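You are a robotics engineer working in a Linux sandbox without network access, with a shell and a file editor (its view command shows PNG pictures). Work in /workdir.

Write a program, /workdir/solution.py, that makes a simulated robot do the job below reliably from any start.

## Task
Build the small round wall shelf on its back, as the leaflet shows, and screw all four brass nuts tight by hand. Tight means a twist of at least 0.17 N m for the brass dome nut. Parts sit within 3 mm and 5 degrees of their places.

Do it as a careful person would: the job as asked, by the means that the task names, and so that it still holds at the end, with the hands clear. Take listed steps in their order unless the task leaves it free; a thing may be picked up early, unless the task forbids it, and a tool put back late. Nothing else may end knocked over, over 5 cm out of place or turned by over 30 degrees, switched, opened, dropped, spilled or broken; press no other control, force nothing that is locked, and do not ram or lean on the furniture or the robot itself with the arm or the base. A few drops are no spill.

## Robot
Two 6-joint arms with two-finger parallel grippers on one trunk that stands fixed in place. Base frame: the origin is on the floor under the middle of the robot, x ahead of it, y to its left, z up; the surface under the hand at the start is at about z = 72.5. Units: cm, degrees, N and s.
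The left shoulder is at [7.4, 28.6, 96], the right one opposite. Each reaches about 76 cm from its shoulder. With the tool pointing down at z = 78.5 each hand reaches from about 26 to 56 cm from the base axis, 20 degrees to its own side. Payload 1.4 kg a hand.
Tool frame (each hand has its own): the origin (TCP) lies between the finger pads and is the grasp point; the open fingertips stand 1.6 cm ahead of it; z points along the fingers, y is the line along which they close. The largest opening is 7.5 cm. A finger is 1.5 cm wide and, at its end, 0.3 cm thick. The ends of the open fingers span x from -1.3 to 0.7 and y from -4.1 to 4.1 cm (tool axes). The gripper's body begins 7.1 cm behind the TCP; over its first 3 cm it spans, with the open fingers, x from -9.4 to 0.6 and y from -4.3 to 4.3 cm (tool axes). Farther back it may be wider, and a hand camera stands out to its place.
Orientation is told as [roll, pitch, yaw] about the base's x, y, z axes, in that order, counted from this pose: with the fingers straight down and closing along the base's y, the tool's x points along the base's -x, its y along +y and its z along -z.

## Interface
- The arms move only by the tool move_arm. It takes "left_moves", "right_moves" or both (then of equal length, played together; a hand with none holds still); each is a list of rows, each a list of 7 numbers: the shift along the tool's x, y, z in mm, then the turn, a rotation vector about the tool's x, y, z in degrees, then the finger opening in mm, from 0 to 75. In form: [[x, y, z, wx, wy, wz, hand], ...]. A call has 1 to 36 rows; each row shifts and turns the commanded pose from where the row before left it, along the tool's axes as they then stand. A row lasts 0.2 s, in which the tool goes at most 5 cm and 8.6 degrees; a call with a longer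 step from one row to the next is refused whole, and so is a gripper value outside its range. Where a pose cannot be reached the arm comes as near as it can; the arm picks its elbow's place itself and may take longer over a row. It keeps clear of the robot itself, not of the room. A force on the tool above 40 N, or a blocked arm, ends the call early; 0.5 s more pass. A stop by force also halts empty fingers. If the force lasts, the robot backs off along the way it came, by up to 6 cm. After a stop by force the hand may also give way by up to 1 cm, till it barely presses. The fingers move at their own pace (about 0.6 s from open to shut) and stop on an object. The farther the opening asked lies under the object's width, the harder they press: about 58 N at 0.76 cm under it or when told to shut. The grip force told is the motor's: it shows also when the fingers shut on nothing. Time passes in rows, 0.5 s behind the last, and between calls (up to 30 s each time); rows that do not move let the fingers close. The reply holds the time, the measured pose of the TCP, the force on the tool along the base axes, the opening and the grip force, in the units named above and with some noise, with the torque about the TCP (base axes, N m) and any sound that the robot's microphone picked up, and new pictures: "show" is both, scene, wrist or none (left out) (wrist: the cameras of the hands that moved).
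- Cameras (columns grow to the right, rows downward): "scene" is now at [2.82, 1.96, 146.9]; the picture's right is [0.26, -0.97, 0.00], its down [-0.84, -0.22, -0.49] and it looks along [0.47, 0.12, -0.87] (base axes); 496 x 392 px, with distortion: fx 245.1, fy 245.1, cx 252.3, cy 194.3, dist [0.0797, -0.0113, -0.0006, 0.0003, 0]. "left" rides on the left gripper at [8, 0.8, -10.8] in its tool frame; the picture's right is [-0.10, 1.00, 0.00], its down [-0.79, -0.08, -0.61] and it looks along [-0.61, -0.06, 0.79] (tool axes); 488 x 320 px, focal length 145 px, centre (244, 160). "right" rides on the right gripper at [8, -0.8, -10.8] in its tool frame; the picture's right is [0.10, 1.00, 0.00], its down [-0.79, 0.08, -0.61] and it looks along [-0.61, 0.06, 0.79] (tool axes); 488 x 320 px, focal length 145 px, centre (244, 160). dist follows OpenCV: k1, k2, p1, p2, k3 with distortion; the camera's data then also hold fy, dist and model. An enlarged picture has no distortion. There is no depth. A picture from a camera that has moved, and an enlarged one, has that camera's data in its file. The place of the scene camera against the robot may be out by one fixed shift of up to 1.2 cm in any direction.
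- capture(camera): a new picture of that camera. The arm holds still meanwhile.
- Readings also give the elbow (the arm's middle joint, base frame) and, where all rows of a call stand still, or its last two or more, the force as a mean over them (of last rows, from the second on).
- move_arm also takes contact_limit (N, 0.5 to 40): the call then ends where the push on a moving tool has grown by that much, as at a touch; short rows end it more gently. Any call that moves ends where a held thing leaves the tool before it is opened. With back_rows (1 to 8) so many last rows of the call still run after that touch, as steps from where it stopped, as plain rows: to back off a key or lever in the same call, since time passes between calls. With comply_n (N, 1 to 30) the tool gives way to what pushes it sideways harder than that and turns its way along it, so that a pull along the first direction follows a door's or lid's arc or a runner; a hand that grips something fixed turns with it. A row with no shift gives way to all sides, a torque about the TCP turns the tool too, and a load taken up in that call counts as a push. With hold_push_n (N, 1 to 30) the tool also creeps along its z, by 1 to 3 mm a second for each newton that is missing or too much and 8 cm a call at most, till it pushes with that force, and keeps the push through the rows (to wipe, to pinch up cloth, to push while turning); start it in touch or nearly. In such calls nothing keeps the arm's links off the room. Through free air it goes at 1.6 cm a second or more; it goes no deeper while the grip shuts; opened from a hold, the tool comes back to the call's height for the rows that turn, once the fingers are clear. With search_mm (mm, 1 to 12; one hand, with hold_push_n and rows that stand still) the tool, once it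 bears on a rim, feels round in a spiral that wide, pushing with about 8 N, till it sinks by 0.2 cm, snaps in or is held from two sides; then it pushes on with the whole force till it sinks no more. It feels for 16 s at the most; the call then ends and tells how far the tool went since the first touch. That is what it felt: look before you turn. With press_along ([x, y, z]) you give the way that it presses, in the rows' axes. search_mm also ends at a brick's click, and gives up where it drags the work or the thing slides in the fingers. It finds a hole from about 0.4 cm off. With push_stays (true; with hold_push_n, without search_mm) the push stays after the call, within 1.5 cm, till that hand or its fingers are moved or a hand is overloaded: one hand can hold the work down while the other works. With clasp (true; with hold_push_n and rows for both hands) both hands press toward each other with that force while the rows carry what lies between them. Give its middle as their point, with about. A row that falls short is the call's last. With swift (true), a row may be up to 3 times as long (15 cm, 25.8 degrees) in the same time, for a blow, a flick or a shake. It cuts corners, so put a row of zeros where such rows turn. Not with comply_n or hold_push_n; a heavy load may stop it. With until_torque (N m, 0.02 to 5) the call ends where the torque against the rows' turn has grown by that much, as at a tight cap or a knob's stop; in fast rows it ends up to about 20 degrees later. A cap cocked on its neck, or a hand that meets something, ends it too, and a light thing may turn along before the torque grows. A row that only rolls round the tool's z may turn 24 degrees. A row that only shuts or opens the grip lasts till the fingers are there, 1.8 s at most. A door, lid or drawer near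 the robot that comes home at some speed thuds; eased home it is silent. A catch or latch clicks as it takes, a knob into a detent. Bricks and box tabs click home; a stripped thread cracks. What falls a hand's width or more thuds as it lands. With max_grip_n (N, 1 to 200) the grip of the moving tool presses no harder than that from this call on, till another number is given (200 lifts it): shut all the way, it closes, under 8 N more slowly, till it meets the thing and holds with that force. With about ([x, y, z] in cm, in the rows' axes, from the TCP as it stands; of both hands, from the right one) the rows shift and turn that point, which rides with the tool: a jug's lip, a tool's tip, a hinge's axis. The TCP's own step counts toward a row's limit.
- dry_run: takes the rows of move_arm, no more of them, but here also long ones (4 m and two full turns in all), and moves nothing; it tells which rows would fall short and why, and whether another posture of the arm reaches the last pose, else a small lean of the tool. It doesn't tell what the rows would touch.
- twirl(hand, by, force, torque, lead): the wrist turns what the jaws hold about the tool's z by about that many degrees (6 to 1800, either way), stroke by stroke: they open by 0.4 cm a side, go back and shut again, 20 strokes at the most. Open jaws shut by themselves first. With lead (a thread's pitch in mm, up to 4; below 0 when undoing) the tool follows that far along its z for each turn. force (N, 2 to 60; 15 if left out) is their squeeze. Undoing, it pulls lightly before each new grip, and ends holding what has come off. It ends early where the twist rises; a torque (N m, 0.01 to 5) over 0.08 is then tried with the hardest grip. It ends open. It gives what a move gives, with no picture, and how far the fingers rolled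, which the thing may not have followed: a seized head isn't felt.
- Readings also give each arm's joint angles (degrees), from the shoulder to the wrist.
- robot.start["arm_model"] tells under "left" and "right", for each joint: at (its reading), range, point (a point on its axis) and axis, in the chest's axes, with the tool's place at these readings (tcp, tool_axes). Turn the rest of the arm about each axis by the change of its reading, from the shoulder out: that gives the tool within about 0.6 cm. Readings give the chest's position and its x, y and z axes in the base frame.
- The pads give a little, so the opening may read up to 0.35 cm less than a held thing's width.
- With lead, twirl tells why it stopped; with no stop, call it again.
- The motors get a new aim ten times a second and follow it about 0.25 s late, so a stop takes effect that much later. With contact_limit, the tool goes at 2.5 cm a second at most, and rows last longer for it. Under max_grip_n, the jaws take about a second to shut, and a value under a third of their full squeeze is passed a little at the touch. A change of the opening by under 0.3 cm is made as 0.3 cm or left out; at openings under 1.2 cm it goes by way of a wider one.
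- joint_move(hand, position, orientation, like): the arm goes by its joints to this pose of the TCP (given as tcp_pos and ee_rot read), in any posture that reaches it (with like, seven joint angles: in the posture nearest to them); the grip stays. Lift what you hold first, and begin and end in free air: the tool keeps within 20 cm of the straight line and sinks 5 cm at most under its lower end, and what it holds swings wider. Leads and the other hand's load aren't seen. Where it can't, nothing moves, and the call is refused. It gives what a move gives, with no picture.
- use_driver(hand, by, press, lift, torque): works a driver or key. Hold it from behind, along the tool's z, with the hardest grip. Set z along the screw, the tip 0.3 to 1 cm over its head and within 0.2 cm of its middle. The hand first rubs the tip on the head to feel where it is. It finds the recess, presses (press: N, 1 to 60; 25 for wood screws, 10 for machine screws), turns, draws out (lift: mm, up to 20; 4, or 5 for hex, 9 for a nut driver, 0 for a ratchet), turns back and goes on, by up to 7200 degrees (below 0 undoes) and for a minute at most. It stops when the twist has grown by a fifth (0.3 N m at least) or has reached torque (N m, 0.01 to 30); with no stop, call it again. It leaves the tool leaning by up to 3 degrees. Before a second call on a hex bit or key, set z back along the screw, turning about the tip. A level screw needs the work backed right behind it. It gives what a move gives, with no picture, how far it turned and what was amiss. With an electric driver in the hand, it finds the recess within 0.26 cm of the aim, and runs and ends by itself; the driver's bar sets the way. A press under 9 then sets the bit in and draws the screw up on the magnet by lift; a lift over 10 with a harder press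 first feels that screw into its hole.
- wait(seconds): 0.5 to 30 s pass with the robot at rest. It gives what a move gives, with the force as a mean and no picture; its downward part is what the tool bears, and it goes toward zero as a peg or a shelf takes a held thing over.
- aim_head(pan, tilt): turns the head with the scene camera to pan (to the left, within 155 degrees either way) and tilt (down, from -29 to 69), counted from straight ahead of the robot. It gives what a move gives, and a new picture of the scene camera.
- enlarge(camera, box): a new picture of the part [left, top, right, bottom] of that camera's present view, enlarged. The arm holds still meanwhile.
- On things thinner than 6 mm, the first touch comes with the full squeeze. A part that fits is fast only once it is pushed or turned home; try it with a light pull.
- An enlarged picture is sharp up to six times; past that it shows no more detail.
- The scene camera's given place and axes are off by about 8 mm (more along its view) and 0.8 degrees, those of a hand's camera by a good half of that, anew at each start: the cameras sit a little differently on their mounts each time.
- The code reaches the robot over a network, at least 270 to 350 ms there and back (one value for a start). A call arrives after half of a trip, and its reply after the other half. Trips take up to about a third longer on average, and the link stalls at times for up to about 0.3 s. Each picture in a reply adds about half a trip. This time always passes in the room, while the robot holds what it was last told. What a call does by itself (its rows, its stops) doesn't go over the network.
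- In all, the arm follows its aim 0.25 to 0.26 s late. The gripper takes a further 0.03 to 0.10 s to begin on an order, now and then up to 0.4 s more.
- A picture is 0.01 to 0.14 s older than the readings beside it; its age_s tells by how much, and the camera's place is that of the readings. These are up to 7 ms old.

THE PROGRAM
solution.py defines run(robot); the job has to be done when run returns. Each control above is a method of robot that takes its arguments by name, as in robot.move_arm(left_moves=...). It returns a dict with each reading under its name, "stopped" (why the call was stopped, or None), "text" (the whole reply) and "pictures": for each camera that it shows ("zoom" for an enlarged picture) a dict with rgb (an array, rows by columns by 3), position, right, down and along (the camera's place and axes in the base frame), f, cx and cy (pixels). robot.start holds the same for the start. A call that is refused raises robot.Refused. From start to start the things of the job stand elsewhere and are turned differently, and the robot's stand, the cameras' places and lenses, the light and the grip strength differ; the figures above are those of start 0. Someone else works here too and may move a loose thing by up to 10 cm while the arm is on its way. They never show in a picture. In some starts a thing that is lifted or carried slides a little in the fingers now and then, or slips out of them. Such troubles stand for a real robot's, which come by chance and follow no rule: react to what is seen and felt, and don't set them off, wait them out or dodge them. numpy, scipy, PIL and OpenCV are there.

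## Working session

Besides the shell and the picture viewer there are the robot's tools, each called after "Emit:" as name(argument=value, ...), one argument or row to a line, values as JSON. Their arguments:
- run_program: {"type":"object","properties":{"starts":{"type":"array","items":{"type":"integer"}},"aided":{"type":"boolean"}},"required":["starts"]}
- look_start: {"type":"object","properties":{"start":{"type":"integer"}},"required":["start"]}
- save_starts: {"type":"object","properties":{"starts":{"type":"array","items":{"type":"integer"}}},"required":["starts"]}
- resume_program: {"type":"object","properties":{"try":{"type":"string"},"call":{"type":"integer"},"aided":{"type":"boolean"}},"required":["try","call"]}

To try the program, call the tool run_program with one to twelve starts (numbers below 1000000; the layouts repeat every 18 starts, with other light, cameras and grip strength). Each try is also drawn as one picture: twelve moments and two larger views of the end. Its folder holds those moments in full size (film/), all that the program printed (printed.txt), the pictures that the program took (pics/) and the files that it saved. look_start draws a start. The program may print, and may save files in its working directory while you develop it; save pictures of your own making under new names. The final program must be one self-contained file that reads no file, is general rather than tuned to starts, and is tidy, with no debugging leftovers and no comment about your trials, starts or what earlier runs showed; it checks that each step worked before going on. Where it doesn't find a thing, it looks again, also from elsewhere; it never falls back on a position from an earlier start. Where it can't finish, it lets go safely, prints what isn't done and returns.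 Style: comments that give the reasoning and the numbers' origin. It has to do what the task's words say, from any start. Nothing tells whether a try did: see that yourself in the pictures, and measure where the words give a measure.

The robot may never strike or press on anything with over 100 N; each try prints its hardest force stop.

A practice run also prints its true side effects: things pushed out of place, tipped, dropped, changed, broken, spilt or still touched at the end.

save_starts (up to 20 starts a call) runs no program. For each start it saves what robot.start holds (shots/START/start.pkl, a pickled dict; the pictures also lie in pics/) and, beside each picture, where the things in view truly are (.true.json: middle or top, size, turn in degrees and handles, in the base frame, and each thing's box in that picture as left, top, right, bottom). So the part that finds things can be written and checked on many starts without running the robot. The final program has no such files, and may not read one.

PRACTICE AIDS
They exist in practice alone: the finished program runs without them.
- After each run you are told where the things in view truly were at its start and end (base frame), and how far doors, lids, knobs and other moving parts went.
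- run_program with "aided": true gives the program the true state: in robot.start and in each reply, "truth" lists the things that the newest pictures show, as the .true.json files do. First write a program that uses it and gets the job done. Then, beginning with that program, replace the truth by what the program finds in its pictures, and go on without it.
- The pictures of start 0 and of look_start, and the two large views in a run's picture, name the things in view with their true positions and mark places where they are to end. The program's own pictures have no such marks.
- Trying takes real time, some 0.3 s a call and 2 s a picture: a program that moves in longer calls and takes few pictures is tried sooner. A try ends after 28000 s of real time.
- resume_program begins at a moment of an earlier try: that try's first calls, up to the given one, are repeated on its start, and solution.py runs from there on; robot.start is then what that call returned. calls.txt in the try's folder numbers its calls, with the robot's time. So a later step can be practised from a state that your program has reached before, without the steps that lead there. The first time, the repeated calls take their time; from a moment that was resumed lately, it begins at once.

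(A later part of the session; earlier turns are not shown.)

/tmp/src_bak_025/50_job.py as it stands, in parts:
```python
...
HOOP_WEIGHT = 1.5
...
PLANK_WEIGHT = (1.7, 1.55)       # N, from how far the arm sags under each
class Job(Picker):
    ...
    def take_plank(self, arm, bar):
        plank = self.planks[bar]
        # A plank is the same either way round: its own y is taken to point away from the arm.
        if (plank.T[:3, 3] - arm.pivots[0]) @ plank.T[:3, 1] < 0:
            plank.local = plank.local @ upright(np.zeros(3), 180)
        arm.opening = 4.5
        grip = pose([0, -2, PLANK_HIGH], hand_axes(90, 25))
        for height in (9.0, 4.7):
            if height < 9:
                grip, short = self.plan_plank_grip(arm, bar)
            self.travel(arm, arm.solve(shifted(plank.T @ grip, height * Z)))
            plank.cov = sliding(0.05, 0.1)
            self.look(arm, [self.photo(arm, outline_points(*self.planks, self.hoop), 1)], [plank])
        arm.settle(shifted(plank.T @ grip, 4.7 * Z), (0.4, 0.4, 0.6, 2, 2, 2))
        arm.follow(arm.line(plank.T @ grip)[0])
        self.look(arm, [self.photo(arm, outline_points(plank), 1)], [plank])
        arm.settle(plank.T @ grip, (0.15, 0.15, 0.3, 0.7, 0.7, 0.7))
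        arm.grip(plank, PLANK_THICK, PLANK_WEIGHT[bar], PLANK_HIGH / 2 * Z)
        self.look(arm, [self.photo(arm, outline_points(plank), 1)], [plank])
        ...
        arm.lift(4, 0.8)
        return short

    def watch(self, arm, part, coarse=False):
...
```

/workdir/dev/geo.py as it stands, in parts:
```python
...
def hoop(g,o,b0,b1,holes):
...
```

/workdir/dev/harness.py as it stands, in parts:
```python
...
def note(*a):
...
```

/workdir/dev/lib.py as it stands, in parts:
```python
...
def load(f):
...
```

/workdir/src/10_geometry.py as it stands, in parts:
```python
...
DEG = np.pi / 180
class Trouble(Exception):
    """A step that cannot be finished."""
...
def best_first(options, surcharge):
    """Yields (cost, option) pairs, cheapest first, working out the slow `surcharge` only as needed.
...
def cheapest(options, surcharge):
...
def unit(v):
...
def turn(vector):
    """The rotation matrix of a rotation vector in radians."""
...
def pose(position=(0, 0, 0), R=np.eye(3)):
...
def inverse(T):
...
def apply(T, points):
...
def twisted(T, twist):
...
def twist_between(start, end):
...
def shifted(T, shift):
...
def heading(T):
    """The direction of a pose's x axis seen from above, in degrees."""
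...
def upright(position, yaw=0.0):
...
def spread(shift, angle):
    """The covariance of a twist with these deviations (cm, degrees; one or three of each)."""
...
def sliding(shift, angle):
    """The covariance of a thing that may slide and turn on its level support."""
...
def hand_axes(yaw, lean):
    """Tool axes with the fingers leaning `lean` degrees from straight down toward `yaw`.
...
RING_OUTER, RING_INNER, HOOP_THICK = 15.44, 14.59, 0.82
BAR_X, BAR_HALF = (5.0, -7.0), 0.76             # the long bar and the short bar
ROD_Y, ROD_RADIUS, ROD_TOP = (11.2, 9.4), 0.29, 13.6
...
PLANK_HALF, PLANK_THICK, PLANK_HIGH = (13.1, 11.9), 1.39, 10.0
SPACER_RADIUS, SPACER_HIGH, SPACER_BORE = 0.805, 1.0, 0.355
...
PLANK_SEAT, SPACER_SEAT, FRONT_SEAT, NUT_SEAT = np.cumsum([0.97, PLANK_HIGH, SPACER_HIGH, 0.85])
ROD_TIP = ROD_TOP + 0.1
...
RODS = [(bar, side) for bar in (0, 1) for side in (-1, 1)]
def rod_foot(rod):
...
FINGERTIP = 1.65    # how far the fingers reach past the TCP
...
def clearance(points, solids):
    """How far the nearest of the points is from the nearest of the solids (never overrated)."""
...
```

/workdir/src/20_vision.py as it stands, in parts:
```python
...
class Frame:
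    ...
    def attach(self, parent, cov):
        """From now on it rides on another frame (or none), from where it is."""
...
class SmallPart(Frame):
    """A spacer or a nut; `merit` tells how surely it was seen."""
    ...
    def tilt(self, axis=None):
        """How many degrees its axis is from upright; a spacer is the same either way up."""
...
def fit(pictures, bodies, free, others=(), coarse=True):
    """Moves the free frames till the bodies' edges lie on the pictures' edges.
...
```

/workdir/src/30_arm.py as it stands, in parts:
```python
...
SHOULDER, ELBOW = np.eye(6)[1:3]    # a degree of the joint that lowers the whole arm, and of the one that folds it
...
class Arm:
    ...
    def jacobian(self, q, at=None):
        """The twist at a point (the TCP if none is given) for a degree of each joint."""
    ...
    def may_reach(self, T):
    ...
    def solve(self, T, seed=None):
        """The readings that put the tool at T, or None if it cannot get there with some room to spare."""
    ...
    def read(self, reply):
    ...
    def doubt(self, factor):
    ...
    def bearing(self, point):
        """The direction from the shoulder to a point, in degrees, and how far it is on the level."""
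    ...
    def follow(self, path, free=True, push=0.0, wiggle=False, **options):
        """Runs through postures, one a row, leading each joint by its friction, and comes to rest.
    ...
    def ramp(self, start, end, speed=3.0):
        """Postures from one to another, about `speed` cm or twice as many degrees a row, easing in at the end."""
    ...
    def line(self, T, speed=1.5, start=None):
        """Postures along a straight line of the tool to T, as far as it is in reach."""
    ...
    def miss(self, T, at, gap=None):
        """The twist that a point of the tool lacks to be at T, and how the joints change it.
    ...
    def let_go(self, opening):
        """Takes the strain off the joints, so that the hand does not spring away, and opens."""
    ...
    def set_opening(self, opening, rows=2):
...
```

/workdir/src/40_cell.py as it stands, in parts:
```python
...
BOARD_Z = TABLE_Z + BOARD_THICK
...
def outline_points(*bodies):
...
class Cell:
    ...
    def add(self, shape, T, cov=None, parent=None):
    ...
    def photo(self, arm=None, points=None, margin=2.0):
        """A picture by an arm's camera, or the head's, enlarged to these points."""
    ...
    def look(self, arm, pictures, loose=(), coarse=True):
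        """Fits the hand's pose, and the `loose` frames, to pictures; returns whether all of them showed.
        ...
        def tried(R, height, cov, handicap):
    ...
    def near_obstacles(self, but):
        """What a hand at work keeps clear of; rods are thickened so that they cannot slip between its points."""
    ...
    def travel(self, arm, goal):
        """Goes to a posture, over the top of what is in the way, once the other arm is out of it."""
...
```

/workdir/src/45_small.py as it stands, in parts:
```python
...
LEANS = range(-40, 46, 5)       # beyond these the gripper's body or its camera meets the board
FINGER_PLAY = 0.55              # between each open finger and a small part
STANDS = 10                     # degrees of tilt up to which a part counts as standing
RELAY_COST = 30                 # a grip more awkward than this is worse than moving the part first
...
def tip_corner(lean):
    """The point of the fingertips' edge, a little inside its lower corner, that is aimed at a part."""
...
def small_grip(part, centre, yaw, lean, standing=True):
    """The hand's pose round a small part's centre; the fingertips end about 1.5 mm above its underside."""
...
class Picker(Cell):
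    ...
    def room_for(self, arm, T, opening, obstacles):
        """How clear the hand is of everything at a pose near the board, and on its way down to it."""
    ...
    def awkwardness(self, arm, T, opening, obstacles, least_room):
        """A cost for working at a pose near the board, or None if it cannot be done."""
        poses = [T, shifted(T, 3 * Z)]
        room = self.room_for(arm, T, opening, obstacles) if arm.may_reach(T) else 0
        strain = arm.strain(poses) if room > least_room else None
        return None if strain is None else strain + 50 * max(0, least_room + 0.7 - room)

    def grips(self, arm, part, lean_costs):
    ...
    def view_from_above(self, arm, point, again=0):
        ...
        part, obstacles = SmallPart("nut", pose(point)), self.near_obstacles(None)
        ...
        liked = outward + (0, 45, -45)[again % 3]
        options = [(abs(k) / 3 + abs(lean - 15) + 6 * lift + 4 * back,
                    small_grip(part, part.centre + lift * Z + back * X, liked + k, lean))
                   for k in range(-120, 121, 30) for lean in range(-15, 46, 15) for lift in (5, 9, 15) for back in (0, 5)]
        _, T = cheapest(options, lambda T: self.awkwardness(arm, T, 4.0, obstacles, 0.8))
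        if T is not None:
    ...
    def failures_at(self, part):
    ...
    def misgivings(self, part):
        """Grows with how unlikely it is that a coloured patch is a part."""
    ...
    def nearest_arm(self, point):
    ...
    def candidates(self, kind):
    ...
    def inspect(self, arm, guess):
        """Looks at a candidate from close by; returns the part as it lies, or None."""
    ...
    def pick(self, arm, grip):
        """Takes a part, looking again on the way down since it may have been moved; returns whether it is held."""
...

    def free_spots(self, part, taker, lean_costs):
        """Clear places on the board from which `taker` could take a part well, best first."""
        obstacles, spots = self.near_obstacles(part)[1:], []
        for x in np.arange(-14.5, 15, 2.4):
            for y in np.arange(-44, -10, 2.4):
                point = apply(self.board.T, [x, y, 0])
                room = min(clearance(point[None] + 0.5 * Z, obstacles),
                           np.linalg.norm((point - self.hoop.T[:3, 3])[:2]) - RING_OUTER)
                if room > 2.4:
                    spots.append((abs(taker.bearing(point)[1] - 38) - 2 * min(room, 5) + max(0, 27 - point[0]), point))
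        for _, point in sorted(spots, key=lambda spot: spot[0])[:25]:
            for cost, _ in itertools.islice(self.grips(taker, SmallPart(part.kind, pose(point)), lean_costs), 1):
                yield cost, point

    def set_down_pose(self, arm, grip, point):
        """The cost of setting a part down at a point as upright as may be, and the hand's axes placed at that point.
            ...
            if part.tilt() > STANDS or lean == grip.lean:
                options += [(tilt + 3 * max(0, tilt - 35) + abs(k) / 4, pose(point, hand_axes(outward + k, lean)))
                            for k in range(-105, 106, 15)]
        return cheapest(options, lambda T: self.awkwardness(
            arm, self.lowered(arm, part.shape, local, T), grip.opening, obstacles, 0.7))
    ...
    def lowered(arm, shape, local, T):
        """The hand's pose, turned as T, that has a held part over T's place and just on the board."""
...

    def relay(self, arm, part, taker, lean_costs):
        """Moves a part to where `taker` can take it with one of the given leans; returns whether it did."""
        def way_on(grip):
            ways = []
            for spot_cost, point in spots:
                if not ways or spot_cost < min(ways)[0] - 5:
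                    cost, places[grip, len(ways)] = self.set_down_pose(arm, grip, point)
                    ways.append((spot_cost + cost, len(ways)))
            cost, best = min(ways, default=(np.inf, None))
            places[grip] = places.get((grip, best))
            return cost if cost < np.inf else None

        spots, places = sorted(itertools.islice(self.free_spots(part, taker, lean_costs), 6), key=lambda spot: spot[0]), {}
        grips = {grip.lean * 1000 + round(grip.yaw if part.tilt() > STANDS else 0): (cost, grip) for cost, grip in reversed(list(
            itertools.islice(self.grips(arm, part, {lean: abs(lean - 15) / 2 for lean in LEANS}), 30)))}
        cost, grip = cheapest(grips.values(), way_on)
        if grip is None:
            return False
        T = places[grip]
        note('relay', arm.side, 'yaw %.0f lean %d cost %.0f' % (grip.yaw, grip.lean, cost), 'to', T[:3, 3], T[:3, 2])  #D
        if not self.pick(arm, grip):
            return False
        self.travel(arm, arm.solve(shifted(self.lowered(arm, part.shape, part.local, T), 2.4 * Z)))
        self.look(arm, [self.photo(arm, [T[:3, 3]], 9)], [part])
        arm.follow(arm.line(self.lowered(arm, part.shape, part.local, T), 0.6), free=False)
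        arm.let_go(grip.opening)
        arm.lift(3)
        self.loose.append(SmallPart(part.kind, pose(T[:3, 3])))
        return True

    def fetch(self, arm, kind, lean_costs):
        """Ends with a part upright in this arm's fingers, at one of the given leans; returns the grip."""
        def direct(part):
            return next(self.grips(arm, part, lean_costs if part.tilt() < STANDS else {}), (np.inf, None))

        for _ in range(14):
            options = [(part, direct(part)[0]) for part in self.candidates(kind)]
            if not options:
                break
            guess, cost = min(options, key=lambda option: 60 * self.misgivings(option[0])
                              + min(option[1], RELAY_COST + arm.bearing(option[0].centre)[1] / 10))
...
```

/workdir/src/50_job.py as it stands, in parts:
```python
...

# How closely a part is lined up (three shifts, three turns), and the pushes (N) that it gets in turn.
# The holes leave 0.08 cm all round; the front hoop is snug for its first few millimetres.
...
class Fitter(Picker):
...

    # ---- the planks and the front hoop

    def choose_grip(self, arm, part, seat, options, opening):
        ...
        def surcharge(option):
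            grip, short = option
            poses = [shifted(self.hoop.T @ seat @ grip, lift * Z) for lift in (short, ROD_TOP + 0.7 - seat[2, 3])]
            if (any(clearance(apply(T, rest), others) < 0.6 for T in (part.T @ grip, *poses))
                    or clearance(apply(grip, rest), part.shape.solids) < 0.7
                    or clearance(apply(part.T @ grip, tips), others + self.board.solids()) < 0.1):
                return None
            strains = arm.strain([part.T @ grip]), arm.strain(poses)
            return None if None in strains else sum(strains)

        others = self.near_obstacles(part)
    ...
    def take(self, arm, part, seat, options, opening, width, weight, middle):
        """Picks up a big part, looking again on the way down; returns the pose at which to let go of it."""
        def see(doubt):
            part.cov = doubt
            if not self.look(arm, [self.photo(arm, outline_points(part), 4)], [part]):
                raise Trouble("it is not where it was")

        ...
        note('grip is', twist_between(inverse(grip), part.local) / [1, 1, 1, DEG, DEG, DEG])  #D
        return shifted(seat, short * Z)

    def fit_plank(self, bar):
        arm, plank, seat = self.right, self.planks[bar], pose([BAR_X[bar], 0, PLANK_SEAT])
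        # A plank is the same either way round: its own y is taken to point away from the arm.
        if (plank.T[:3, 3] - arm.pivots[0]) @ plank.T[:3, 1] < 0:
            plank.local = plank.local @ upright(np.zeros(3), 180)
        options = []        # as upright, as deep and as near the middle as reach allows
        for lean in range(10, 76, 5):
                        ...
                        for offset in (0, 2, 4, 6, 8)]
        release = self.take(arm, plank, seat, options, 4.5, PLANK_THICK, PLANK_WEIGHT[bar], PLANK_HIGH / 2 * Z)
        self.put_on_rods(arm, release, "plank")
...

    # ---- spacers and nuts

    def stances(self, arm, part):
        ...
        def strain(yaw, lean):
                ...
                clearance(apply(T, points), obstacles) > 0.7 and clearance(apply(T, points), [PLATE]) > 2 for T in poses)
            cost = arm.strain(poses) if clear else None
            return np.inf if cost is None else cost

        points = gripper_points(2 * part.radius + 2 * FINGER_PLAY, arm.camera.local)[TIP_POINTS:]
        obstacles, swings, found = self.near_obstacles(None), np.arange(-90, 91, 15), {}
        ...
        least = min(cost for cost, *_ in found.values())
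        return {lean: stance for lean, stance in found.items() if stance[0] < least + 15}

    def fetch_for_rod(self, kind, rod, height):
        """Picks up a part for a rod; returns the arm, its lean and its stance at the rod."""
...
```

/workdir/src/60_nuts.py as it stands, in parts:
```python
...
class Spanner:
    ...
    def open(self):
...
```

```bash
cd /workdir && cat > /tmp/sub.py <<'E'
def sub(f, a, b, n=1):
    s=open(f).read(); assert s.count(a)>=1, (f,a); assert n==0 or s.count(a)==n, (f,a,s.count(a)); open(f,'w').write(s.replace(a,b))
def between(f, a, b, new):
    s=open(f).read(); i=s.index(a); k=s.index(b,i) if b else len(s); open(f,'w').write(s[:i]+new+s[k:])
E
python3 - <<'E'
exec(open('/tmp/sub.py').read())
f='src/45_small.py'
sub(f,'''        """A cost for working at a pose near the board, or None if it cannot be done."""
        poses = [T, shifted(T, 3 * Z)]
        room = self.room_for(arm, T, opening, obstacles) if arm.may_reach(T) else 0
        strain = arm.strain(poses) if room > least_room else None
        return None if strain is None else strain + 50 * max(0, least_room + 0.7 - room)
''','''        """A cost for working at a pose near the board."""
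        room = self.room_for(arm, T, opening, obstacles) if arm.may_reach(T) else 0
        if room <= least_room:
            return np.inf
        return arm.strain([T, shifted(T, 3 * Z)]) + 50 * max(0, least_room + 0.7 - room)
''')
sub(f,'''        options = [(abs(k) / 3 + abs(lean - 15) + 6 * lift + 4 * back,
                    small_grip(part, part.centre + lift * Z + back * X, liked + k, lean))
                   for k in range(-120, 121, 30) for lean in range(-15, 46, 15) for lift in (5, 9, 15) for back in (0, 5)]
''','''        ways = itertools.product(range(-120, 121, 30), range(-15, 46, 15), (5, 9, 15), (0, 5))
        options = [(abs(swing) / 3 + abs(lean - 15) + 6 * lift + 4 * beyond,
                    small_grip(part, part.centre + lift * Z + beyond * X, liked + swing, lean))
                   for swing, lean, lift, beyond in ways]
''')
between(f,'    def free_spots(','    def set_down_pose(','''    def free_spots(self, part, taker, lean_costs):
        """Clear places on the board from which `taker` could take a part well, with the costs of that."""
        def best_grip(point):
            return next(self.grips(taker, SmallPart(part.kind, pose(point)), lean_costs), (np.inf,))[0]

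        obstacles, spots = self.near_obstacles(part), []
        for x, y in itertools.product(np.arange(-14.5, 15, 2.4), np.arange(-44, -10, 2.4)):
            point = apply(self.board.T, [x, y, 0])
            room = min(clearance(point[None] + 0.5 * Z, obstacles),
                       np.linalg.norm((point - self.hoop.T[:3, 3])[:2]) - RING_OUTER)
            if room > 2.4:      # an arm works best about 38 cm from its shoulder, and away from the plate
                spots.append((abs(taker.bearing(point)[1] - 38) - 2 * min(room, 5) + max(0, 27 - point[0]), point))
        return list(itertools.islice(best_first(spots, best_grip), 8))

''')
sub(f,'''                options += [(tilt + 3 * max(0, tilt - 35) + abs(k) / 4, pose(point, hand_axes(outward + k, lean)))
                            for k in range(-105, 106, 15)]
''','''                cost = tilt + 3 * max(0, tilt - 35)
                options += [(cost + abs(swing) / 4, pose(point, hand_axes(outward + swing, lean)))
                            for swing in range(-105, 106, 15)]
''')
between(f,'    def relay(',None,'''    def relay(self, arm, part, taker, lean_costs):
        """Moves a part to where `taker` can take it with one of the given leans; returns whether it did."""
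        def best_spot(grip):
            return cheapest(spots, lambda point: self.set_down_pose(arm, grip, point)[0])

        spots = self.free_spots(part, taker, lean_costs)
        # For a standing part only the lean matters later; for a tilted one, the side it is taken from too.
        sides = 1 if part.tilt() < STANDS else 3
        grips = [way for lean in LEANS for way in itertools.islice(self.grips(arm, part, {lean: abs(lean - 15) / 2}), sides)]
        cost, grip = cheapest(sorted(grips, key=lambda way: way[0])[:16], lambda grip: best_spot(grip)[0])
        if grip is None:
            return False
        _, T = self.set_down_pose(arm, grip, best_spot(grip)[1])
        note('relay', arm.side, 'yaw %.0f lean %d cost %.0f' % (grip.yaw, grip.lean, cost), 'to', T[:3, 3], T[:3, 2])  #D
        if not self.pick(arm, grip):
            return False
        self.travel(arm, arm.solve(shifted(self.lowered(arm, part.shape, part.local, T), 2.4 * Z)))
        self.look(arm, [self.photo(arm, [T[:3, 3]], 9)], [part])
        arm.follow(arm.line(self.lowered(arm, part.shape, part.local, T), 0.6), free=False)
        arm.let_go(grip.opening)
        arm.lift(3)
        self.loose.append(SmallPart(part.kind, pose(T[:3, 3])))
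        return True

    def fetch(self, arm, kind, lean_costs):
        """Ends with a part upright in this arm's fingers, at one of the given leans; returns the grip."""
        def direct(part):
            return next(self.grips(arm, part, lean_costs if part.tilt() < STANDS else {}), (np.inf, None))

        def trouble(option):
            part, cost = option
            return 60 * self.misgivings(part) + min(cost, limit + self.nearest_arm(part.centre).bearing(part.centre)[1] / 10)

        limit = RELAY_COST
        for _ in range(14):
            options = [(part, direct(part)[0]) for part in self.candidates(kind)]
            if not options:
                break
            guess, cost = min(options, key=trouble)
            hand = arm if cost < limit and self.failures_at(guess) % 3 < 2 else self.nearest_arm(guess.centre)
            part = self.inspect(hand, guess)
            cost, grip = direct(part) if part is not None and hand is arm else (np.inf, None)
            if grip is not None:
                note('direct', arm.side, 'yaw %.0f lean %d cost %.0f' % (grip.yaw, grip.lean, cost))  #D
                if self.pick(arm, grip):
                    return grip
            elif part is not None and self.relay(hand, part, arm, lean_costs):
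                limit += 2 * RELAY_COST     # it now lies as well as it can
                continue
            self.failures.append(guess.centre)
        raise Trouble(f"no {kind} could be picked up")
''')

f='src/50_job.py'
between(f,'# How closely a part is lined up','    # ---- the planks and the front hoop','''# How closely a part is lined up (three shifts, three turns), and the pushes (N) that it gets in turn to
# enter. The holes leave 0.08 cm all round; those of the front hoop are snug and take 2 to 3 N each.
FITS = {"plank": ((0.04, 0.04, 0.22, 0.8, 0.8, 0.2), (0, 2)),
        "spacer": ((0.035, 0.035, 0.22, 2, 2, 8), (0, 2)),
        "hoop": ((0.04, 0.04, 0.22, 0.6, 0.6, 0.2), (4, 8)),
        "nut": ((0.035, 0.035, 0.22, 1.5, 1.5, 8), (2, 3.5))}
SEATED = 0.15       # twice the scatter of a height taken from pictures
ENTERED = 0.13      # a nut goes 0.25 cm over a rod's tip before it is turned; on top of it, it reads 0
ASTRAY = 0.4        # a hole further than this from its rod's middle is beside the rod
COCKED = 0.9        # one hole so much deeper than another is 2.5 degrees; at 4.5 a plank wedges


class Fitter(Picker):
    """Threads held parts on to the rods."""

    def pictures_of(self, arm, part, wide=True):
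        """Pictures of a part on the hoop from the hand and from the head; of a small one, close-ups."""
        points = outline_points(part, self.hoop)
        if not isinstance(part, SmallPart):
            return [self.photo(arm, points, 1), self.photo(None, points, 1)]
        pictures = [self.photo(arm, [part.centre - Z], 4.5), self.photo(None, [part.centre], 1)]
        return pictures + [self.photo(arm, points, 1)] if wide else pictures

    def watch(self, arm, part, coarse=True):
        """Finds where a part at the hand is against the hoop."""
        part.cov = part.cov + spread([0.03, 0.01, 0.03], [0.1, 0.2, 0.1])
        self.hoop.cov = self.hoop.cov + sliding(0.02, 0.05)
        if not self.look(arm, self.pictures_of(arm, part, coarse), [part, self.hoop], coarse):
            if coarse:
                raise Trouble("the part or the back hoop is not where it was")
            self.watch(arm, part)

    def gauge_front(self, arm):
        """Finds how the front hoop lies on the rods.

        Under a push it rolls in the fingers, and its upper edges are easily taken for its
        lower ones. So fits are begun from several depths and tilts, till one is beyond doubt.
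        """
        front, holder, random = self.front, self.front.parent, np.random.default_rng(0)
        front.attach(self.hoop, spread([0.1, 0.1, 0.3], [1.5, 1.5, 0.3]))
        self.hoop.cov = self.hoop.cov + sliding(0.05, 0.2)
        pictures, free, found = self.pictures_of(arm, front), [arm.tool, front, self.hoop], []
        before = [(frame.local, frame.cov) for frame in free]
        while len(found) < 8 and all(share < 0.88 for share, _ in found):
            if found:
                front.local = twisted(front.local, np.sqrt(np.diag(front.cov)) * random.standard_normal(6))
            found.append((fit(pictures, self.things, free, self.things)[front][0], front.local))
            for frame, (local, cov) in zip(free, before):
                frame.local, frame.cov = local, cov
        front.local, front.cov = max(found, key=lambda item: item[0])[1], spread(0.05, 0.25)
        seen = self.look(arm, pictures, [front, self.hoop])
        front.attach(holder, spread(0.04, 0.2))
        note('GAUGE', np.array([share for share, _ in found]), self.depths(front))  #D
        if not seen:
            raise Trouble("the two hoops are not where they were")

    def entry(self, part, seat, depth=0.0):
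        """The hand's pose that has the held part over its seat, its underside so far below the rods' tips."""
        return self.hoop.T @ shifted(seat, (ROD_TIP - depth - seat[2, 3]) * Z) @ inverse(part.local)

    @staticmethod
    def depths(part):
        """How far each of a part's holes has come down over its rod's tip."""
        return BOARD_Z + ROD_TIP - apply(part.T, part.shape.holes)[:, 2]

    def on_rods(self, part, seat):
        """Whether a part has its holes over the rods that lead to this seat."""
        holes, rods = (apply(T, part.shape.holes)[:, None, :2] for T in (part.T, self.hoop.T @ seat))
        return np.linalg.norm(holes - rods[:, 0], axis=2).min(1).max() < ASTRAY and self.depths(part).mean() > ENTERED

    def is_seated(self, part, seat):
        return self.on_rods(part, seat) and self.depths(part).min() > ROD_TIP - seat[2, 3] - SEATED

    def bring_over(self, arm, seat):
        def above(lift):
            q = arm.solve(self.entry(part, seat, -0.6))
            if q is None:
                raise Trouble("a rod is out of reach")
            return q - lift * SHOULDER

        part = arm.held
        self.travel(arm, above(2))
        part.cov = part.cov + spread([0.1, 0.05, 0.1], [0.5, 0.7, 0.5])
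        self.watch(arm, part)
        # A rock of every joint both ways finds the middles of their dead bands under this load.
        for goal in (above(1.2) + 1.5 * np.array([1, -1, -1, -1, 1, 1]), above(1.2)):
            arm.follow(arm.ramp(arm.q, goal))

    def line_up(self, arm, seat, tolerance, depth):
        """Sets the part a little above a depth on the rods, so that the shoulder alone will take it past."""
        def settle(tries):
            return arm.settle(self.entry(arm.held, seat, depth), tolerance, arm.held.local[:3, 3], 0.4, tries)

        looks, tries = (2, 3) if depth else (5, 7)      # on the rods there is less to choose
        for _ in range(looks):
            settle(tries)
            self.watch(arm, arm.held, False)
            if settle(0) < 1.4:
                break
        note('pre', arm.miss(self.entry(arm.held, seat, depth), arm.held.local[:3, 3], 0.4)[0] / [1, 1, 1, DEG, DEG, DEG], 'bias', arm.bias)  #D

    def lower(self, arm, seat, depth, enough, pushes, straight):
        """Lowers the part toward a depth, pushing harder each time; returns whether it got far `enough`, and level.

        A rod is thicker below its thread, and parts catch on that step. Once the rods hold a part
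        from the sides, it is wiggled as it is pushed.
        """
        part = arm.held
        for push in pushes:
            if straight:
                path = arm.line(self.entry(part, seat, depth), 0.7)
                self.hoop.cov = self.hoop.cov + sliding(0.05, 0.2)
            else:
                step = (self.depths(part).mean() - depth) / arm.jacobian(arm.q, part.T[:3, 3])[2, 1] * SHOULDER
                path = [arm.q + step * k / 4 for k in range(1, 5)]
            arm.follow(path, free=False, push=push, wiggle=push > 0 and self.depths(part).min() > 0.4)
            if part is self.front:
                self.gauge_front(arm)
            else:
                self.watch(arm, part, straight)
            depths = self.depths(part)
            note('SLIDE' if straight else 'DIP', 'to %.1f push %.0f' % (depth, push), depths, 'rel', twist_between(self.entry(part, seat) @ part.local, part.T)[[0, 1, 3, 4, 5]] / [1, 1, DEG, DEG, DEG], 'lack', path[-1] - arm.q)  #D
            if np.ptp(depths) > COCKED or (depths.mean() > ENTERED and not self.on_rods(part, seat)):
                return False
            if depths.min() > enough:
                return True
        return False

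    def dip(self, arm, seat, kind, depth, attempt):
        """Lines the part up just above a depth and lowers it past that.

        A leaning hand's tip creeps forward as it touches, so it aims a little short. Pictures may
        be out by more than the holes' play, so each attempt aims at the next point of a spiral.
        """
        tolerance, pushes = FITS[kind]
        aim = 0.03 * unit(arm.tool.T[:3, 0] * [1, 1, 0])
        aim = aim + turn(Z * 2.4 * max(attempt - 1, 0)) @ aim * 1.5 * np.sqrt(attempt)
        self.line_up(arm, shifted(seat, aim @ self.hoop.T[:3, :3]), tolerance, depth)
        self.lower(arm, seat, depth + 0.8, depth + 0.28, pushes, straight=False)

    def back_off(self, arm, seat, depth):
        """Lifts the part to just above a depth, straight up if it is beside its rod."""
        note('SNAG', depth)  #D
        if not self.on_rods(arm.held, seat):
            arm.lift(self.depths(arm.held).max() + 0.5, 0.4)
        else:
            arm.follow(arm.line(self.entry(arm.held, seat, depth - 0.45), 0.4), free=False)
        self.watch(arm, arm.held)

    def start_on_rods(self, arm, seat, kind):
        """Gets the held part's holes over the rods' tips."""
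        for attempt in range(10):
            self.dip(arm, seat, kind, 0, attempt)
            if self.on_rods(arm.held, seat):
                return
            self.back_off(arm, seat, 0)
        raise Trouble("it does not go over the rods' tips")

    def slide_down(self, arm, seat, kind):
        """Slides the part down to a seat. Where it hangs up, it is lifted a little and lined up anew."""
        part, way = arm.held, ROD_TIP - seat[2, 3]
        for attempt in range(8):
            reached, moving = self.depths(part).min(), True
            while moving and ENTERED < reached < way - SEATED:
                # Short steps till it is well on: up to there, a hole that hangs up lets the part cock.
                depth = min(reached + (0.9 if reached < 2 else 4), way + 0.35)
                moving = self.lower(arm, seat, depth, min(reached + 0.25, way - SEATED), (0, 2, 4), straight=True)
                reached = self.depths(part).min()
            if reached > way - 0.6 and self.on_rods(part, seat):
                return      # its own weight does the rest
            if reached > 0.45 and self.on_rods(part, seat):
                self.back_off(arm, seat, reached)
                self.dip(arm, seat, kind, reached, attempt)
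            else:
                self.back_off(arm, seat, 0)
                self.start_on_rods(arm, seat, kind)
        self.back_off(arm, seat, 0)
        raise Trouble("it does not slide down")

    def put_on_hoop(self, arm, seat, kind, opening, short=0.0):
        """Threads the held part on, lets go so far `short` of its seat, and checks that it lies there."""
        part = arm.held
        self.bring_over(arm, seat)
        self.start_on_rods(arm, seat, kind)
        self.slide_down(arm, shifted(seat, short * Z), kind)
        arm.let_go(opening)
        part.parent, part.local = self.hoop, seat
        for _ in range(3):
            part.cov = spread([0.04, 0.04, 0.4], 0.3)
            self.watch(arm, part)
            note('LEFT', twist_between(seat, part.local) / [1, 1, 1, DEG, DEG, DEG])  #D
            if part.local[2, 3] < seat[2, 3] + 2 * SEATED:
                return self.note_seated(part, seat)
            arm.set_opening(0)      # a nip shakes it down
            arm.set_opening(opening)
        part.attach(None, part.cov)
        raise Trouble("it does not sit on its seat")

    def note_seated(self, part, seat):
        part.parent, part.local = self.hoop, seat
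        if part not in self.things:
            self.things.append(part)

    def shows_at(self, kind, rod, heights):
        """A small part that the head sees on a rod at about one of these heights, or None."""
        parts = [SmallPart(kind, pose(rod_foot(rod) + z * Z), spread([0.06, 0.06, 0.15], 0.5)) for z in heights]
        picture, found = self.photo(None, [apply(self.hoop.T, parts[0].centre)], 1), []
        for part in parts:
            part.parent = self.hoop
            found.append((fit([picture], [part], [part], self.things)[part][0], part))
        share, part = max(found, key=lambda item: item[0])
        note('SHOWS', kind, rod, '%.2f' % share, part.local[:3, 3])  #D
        return part if share > 0.7 else None

''')
sub(f,'''            poses = [shifted(self.hoop.T @ seat @ grip, lift * Z) for lift in (short, ROD_TOP + 0.7 - seat[2, 3])]
''','''            poses = [shifted(self.hoop.T @ seat @ grip, lift * Z) for lift in (short, ROD_TIP + 0.6 - seat[2, 3])]
''')
sub(f,'''                return None
            strains = arm.strain([part.T @ grip]), arm.strain(poses)
            return None if None in strains else sum(strains)
''','''                return np.inf
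            return arm.strain([part.T @ grip]) + arm.strain(poses)
''')
sub(f,'''        """Picks up a big part, looking again on the way down; returns the pose at which to let go of it."""
        def see(doubt):
            part.cov = doubt
            if not self.look(arm, [self.photo(arm, outline_points(part), 4)], [part]):
''','''        """Picks up a big part, looking again on the way down; returns how far short of its seat to let go."""
        def see(doubt):
            part.cov, points = doubt, outline_points(part)
            if not self.look(arm, [self.photo(arm, points, 4), self.photo(None, points, 2)], [part]):
''')
sub(f,'''        return shifted(seat, short * Z)
''','''        return short
''')
sub(f,'''    def fit_plank(self, bar):
        arm, plank, seat = self.right, self.planks[bar], pose([BAR_X[bar], 0, PLANK_SEAT])
''','''    def fit_plank(self, bar):
        plank = self.planks[bar]
        arm, seat = self.nearest_arm(plank.T[:3, 3]), self.seats[plank]
        if self.is_seated(plank, shifted(seat, SEATED * Z)):
            return self.note_seated(plank, seat)
''')
between(f,'        release = self.take(arm, plank','    # ---- spacers and nuts','''        short = self.take(arm, plank, seat, options, 4.5, PLANK_THICK, PLANK_WEIGHT[bar], PLANK_HIGH / 2 * Z)
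        self.put_on_hoop(arm, seat, "plank", 4.5, short)

    def fit_front_hoop(self):
        seat = self.seats[self.front]
        if not self.on_rods(self.front, seat):
            self.start_front_hoop(seat)
        self.front.attach(self.hoop, spread(0.04, 0.2))
        for _ in range(12):
            if self.is_seated(self.front, seat):
                return self.note_seated(self.front, seat)
            self.press_front_hoop(seat)
        raise Trouble("it does not go down")

    def start_front_hoop(self, seat):
        """Sets the front hoop on the rods and pushes it down as far as it will go level.

        Once it is on, it is never lifted: the whole shelf would come up with it.
        """
        arm, options = self.nearest_arm(self.front.T[:3, 3]), []
        # Across a bar, near its middle, with the fingertips reaching past it where there is room.
        for x, y, tip, yaw, lean in itertools.product(BAR_X, (0, -2.5, 2.5), (-0.45, 0.25), (-90, 90), range(-10, 36, 5)):
            R = hand_axes(yaw, lean)
            cost = abs(x) + 3 * abs(y) + 30 * tip + abs(lean - 15) / 2
            options.append((cost, pose([x, y, tip] - R @ tip_corner(lean), R)))
        self.take(arm, self.front, seat, options, 4.5, 2 * BAR_HALF, HOOP_WEIGHT, np.zeros(3))
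        self.bring_over(arm, seat)
        self.start_on_rods(arm, seat, "hoop")
        for push in (5, 8, 11, 14, 17):
            depths = self.depths(self.front)
            if self.is_seated(self.front, seat) or np.ptp(depths) > COCKED:
                break
            self.lower(arm, seat, depths.mean() + 0.3, np.inf, [push], straight=True)
        arm.let_go(4.0)
        self.gauge_front(arm)
        arm.lift(2.5)

    def press_front_hoop(self, seat):
        """Presses with shut fingertips on the bar, toward the hole that stands highest."""
        depths, way = self.depths(self.front), ROD_TIP - seat[2, 3]
        hole = depths.argmin()
        (bar, side), lag = RODS[hole], depths[hole ^ 1] - depths[hole]      # against the bar's other hole
        spot = np.array([BAR_X[bar], side * (ROD_Y[bar] - 3.2) * min(lag / 0.25, 1), HOOP_THICK])
        ways = [(cost, arm, hand_axes(yaw, lean)) for arm in self.arms
                for lean, (cost, yaw, _) in self.stances(arm, SmallPart("spacer", self.front.T @ pose(spot))).items()]
        if not ways:
            raise Trouble("a corner of it is out of reach")
        _, arm, R = min(ways, key=lambda way: way[0])
        note('PRESS', arm.side, spot, R[:, 2])  #D

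        def above(gap):
            return pose(apply(self.front.T, spot) + gap * Z - R @ [0.55, 0, FINGERTIP], R)

        arm.opening = 0
        self.travel(arm, arm.solve(above(2.5)))
        self.gauge_front(arm)
        arm.follow(arm.line(above(0.7), 0.8))
        arm.settle(above(0.7), (0.15, 0.15, 0.35, 3, 3, 5), FINGERTIP * Z)
        for push in (3, 6, 9, 12, 16, 20, 25):
            arm.follow(arm.line(above(-0.3), 0.4), free=False, push=push)
            self.gauge_front(arm)
            note('PRESSED %d' % push, self.depths(self.front), 'tip', twist_between(above(0), arm.tool.T)[:3])  #D
            # Half a centimetre ahead of the others is as far as it goes without cocking.
            if (self.depths(self.front)[hole] > min(way - SEATED / 2, depths[hole] + 0.35)
                    or np.linalg.norm(twist_between(above(0), arm.tool.T)[:2]) > BAR_HALF):
                break
        arm.lift(2.5)

''')
sub(f,'''            cost = arm.strain(poses) if clear else None
            return np.inf if cost is None else cost
''','''            return arm.strain(poses) if clear else np.inf
''')
sub(f,'''        return {lean: stance for lean, stance in found.items() if stance[0] < least + 15}
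''','''        return {lean: stance for lean, stance in found.items() if stance[0] < least + 15}
''')
between(f,'    def fetch_for_rod(',None,'''    def stances_at_rod(self, kind, rod, height):
        """The arm on a rod's side of the hoop, and its stances there."""
        arm = self.nearest_arm(apply(self.hoop.T, [0, 40 * rod[1], 0]))
        stances = self.stances(arm, SmallPart(kind, self.hoop.T @ pose(rod_foot(rod) + height * Z)))
        note('stances', arm.side, rod, {k: (round(c), round(y), round(r[0] - r[1])) for k, (c, y, r) in stances.items()})  #D
        if not stances:
            raise Trouble("its rod is out of reach")
        return arm, stances

    def fetch_for(self, arm, kind, stances):
        """Picks up a part at a lean that serves at its rod; returns that lean."""
        least = min(cost for cost, *_ in stances.values())
        return self.fetch(arm, kind, {lean: stance[0] - least for lean, stance in stances.items()}).lean

    def round_seat(self, arm, rod, height, yaw, lean):
        """The seat of the round part in this hand, turned to suit the hand's yaw."""
        turned = hand_axes(yaw, lean) @ arm.held.local[:3, :3]
        return upright(rod_foot(rod) + height * Z, heading(turned) - heading(self.hoop.T))

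    def fit_spacer(self, rod):
        # An attempt that was broken off may have left one there.
        spacer = self.shows_at("spacer", rod, [SPACER_SEAT]) if rod in self.tried else None
        if spacer is not None:
            return self.note_seated(spacer, pose(rod_foot(rod) + SPACER_SEAT * Z))
        arm, stances = self.stances_at_rod("spacer", rod, SPACER_SEAT)
        lean = self.fetch_for(arm, "spacer", stances)
        self.tried.add(rod)
        seat = self.round_seat(arm, rod, SPACER_SEAT, stances[lean][1], lean)
        self.put_on_hoop(arm, seat, "spacer", 2 * (SPACER_RADIUS + FINGER_PLAY))
''')
E
grep -n "NUT turned\|TWIST" runs/026_start32/notes.txt | cut -c1-130 | head -40; grep -n "NUT turned\|TWIST" runs/026_start22/notes.txt | cut -c1-130 | head -20
```

```text
584:[505 848s 1168] NUT turned 117 gap 0.50 hand off [-0.12  0.2  -0.16]
590:[530 897s 1248] NUT turned 595 gap 0.36 hand off [ 0.09  0.12 -0.02]
596:[556 947s 1332] NUT turned 1073 gap 0.23 hand off [-0.06  0.11  0.03]
602:[581 996s 1420] NUT turned 1552 gap 0.10 hand off [ 0.11  0.15 -0.06]
608:[606 1058s 1546] NUT turned 2031 gap -0.03 hand off [-0.03  0.08 -0.05]
621:[615 1082s 1594] TWIST -1 Mz 0.30 trailing 0.52 w 2.22
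622:[616 1083s 1599] TWIST 3 Mz 0.32 trailing 0.55 w 2.21
623:[617 1084s 1604] TWIST 6 Mz 0.42 trailing 0.59 w 2.21
625:[622 1087s 1614] NUT turned 2164 gap -0.04 hand off [-0.09  0.05  0.11]
698:[676 1182s 1738] NUT turned 175 gap 0.56 hand off [-0.01 -0.12  0.07]
704:[707 1243s 1855] NUT turned 890 gap 0.36 hand off [ 0.17  0.01 -0.02]
710:[738 1304s 1971] NUT turned 1606 gap 0.16 hand off [0.18 0.09 0.09]
729:[763 1378s 2129] TWIST 4 Mz 0.31 trailing 0.11 w 2.26
730:[764 1379s 2134] TWIST 7 Mz 0.34 trailing 0.15 w 2.26
731:[765 1381s 2139] TWIST 11 Mz 0.45 trailing 0.18 w 2.26
732:[766 1382s 2144] TWIST 15 Mz 0.53 trailing 0.21 w 2.26
733:[767 1384s 2149] TWIST 18 Mz 0.65 trailing 0.26 w 2.26
734:[768 1385s 2154] TWIST 22 Mz 0.69 trailing 0.29 w 2.26
735:[769 1387s 2160] TWIST 25 Mz 0.82 trailing 0.35 w 2.26
737:[774 1390s 2169] NUT turned 2167 gap -0.01 hand off [-0.09 -0.12 -0.02]
894:[897 1589s 2455] NUT turned 150 gap 0.49 hand off [0.05 0.17 0.1 ]
902:[924 1643s 2543] NUT turned 748 gap 0.34 hand off [-0.03 -0.09 -0.23]
916:[954 1700s 2634] NUT turned 1345 gap 0.20 hand off [-0.3  -0.24  0.01]
924:[982 1766s 2776] NUT turned 1943 gap 0.06 hand off [-0.03 -0.27 -0.04]
943:[1002 1825s 2917] TWIST 2 Mz 0.28 trailing 0.30 w 2.22
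944:[1003 1826s 2921] TWIST 5 Mz 0.37 trailing 0.39 w 2.22
945:[1004 1828s 2926] TWIST 9 Mz 0.47 trailing 0.37 w 2.22
947:[1009 1831s 2935] NUT turned 2381 gap -0.05 hand off [-0.04 -0.13  0.08]
1086:[1108 2043s 3156] NUT turned 178 gap 0.56 hand off [-0.01  0.42 -0.33]
1094:[1134 2099s 3238] NUT turned 897 gap 0.33 hand off [0.16 0.1  0.08]
1102:[1161 2154s 3338] NUT turned 1615 gap 0.12 hand off [ 0.17 -0.03  0.08]
1117:[1180 2222s 3506] TWIST 1 Mz 0.31 trailing 0.33 w 2.22
1118:[1181 2223s 3511] TWIST 5 Mz 0.44 trailing 0.35 w 2.22
1120:[1186 2226s 3521] NUT turned 2165 gap -0.01 hand off [ 0.15 -0.29  0.16]
912:[753 1184s 2039] NUT turned 156 gap 0.52 hand off [1.01 0.69 2.87]
930:[786 1250s 2127] NUT turned 754 gap 0.45 hand off [-0.05  0.06 -0.04]
936:[813 1302s 2216] NUT turned 1351 gap 0.27 hand off [-0.4   0.15 -0.03]
944:[841 1366s 2331] NUT turned 1949 gap 0.07 hand off [-0.08  0.13 -0.11]
956:[844 1377s 2355] TWIST 1 Mz 0.16 trailing 0.36 w 2.23
957:[845 1378s 2360] TWIST 5 Mz 0.22 trailing 0.36 w 2.23
958:[846 1380s 2366] TWIST 9 Mz 0.25 trailing 0.38 w 2.23
959:[847 1381s 2370] TWIST 13 Mz 0.21 trailing 0.35 w 2.23
960:[848 1383s 2375] TWIST 17 Mz 0.26 trailing 0.33 w 2.23
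961:[849 1384s 2380] TWIST 21 Mz 0.15 trailing 0.34 w 2.23
962:[850 1386s 2385] TWIST 26 Mz 0.15 trailing 0.31 w 2.23
963:[851 1387s 2390] TWIST 30 Mz 0.16 trailing 0.30 w 2.23
964:[852 1388s 2395] TWIST 34 Mz 0.15 trailing 0.30 w 2.23
965:[853 1390s 2399] TWIST 37 Mz 0.17 trailing 0.32 w 2.23
966:[854 1391s 2404] TWIST 42 Mz 0.21 trailing 0.32 w 2.23
967:[855 1393s 2410] TWIST 45 Mz 0.19 trailing 0.34 w 2.23
981:[864 1410s 2448] TWIST 2 Mz 0.16 trailing 0.25 w 2.23
982:[865 1411s 2454] TWIST 6 Mz 0.21 trailing 0.23 w 2.22
983:[866 1413s 2459] TWIST 11 Mz 0.19 trailing 0.22 w 2.22
984:[867 1414s 2464] TWIST 14 Mz 0.17 trailing 0.23 w 2.22
```

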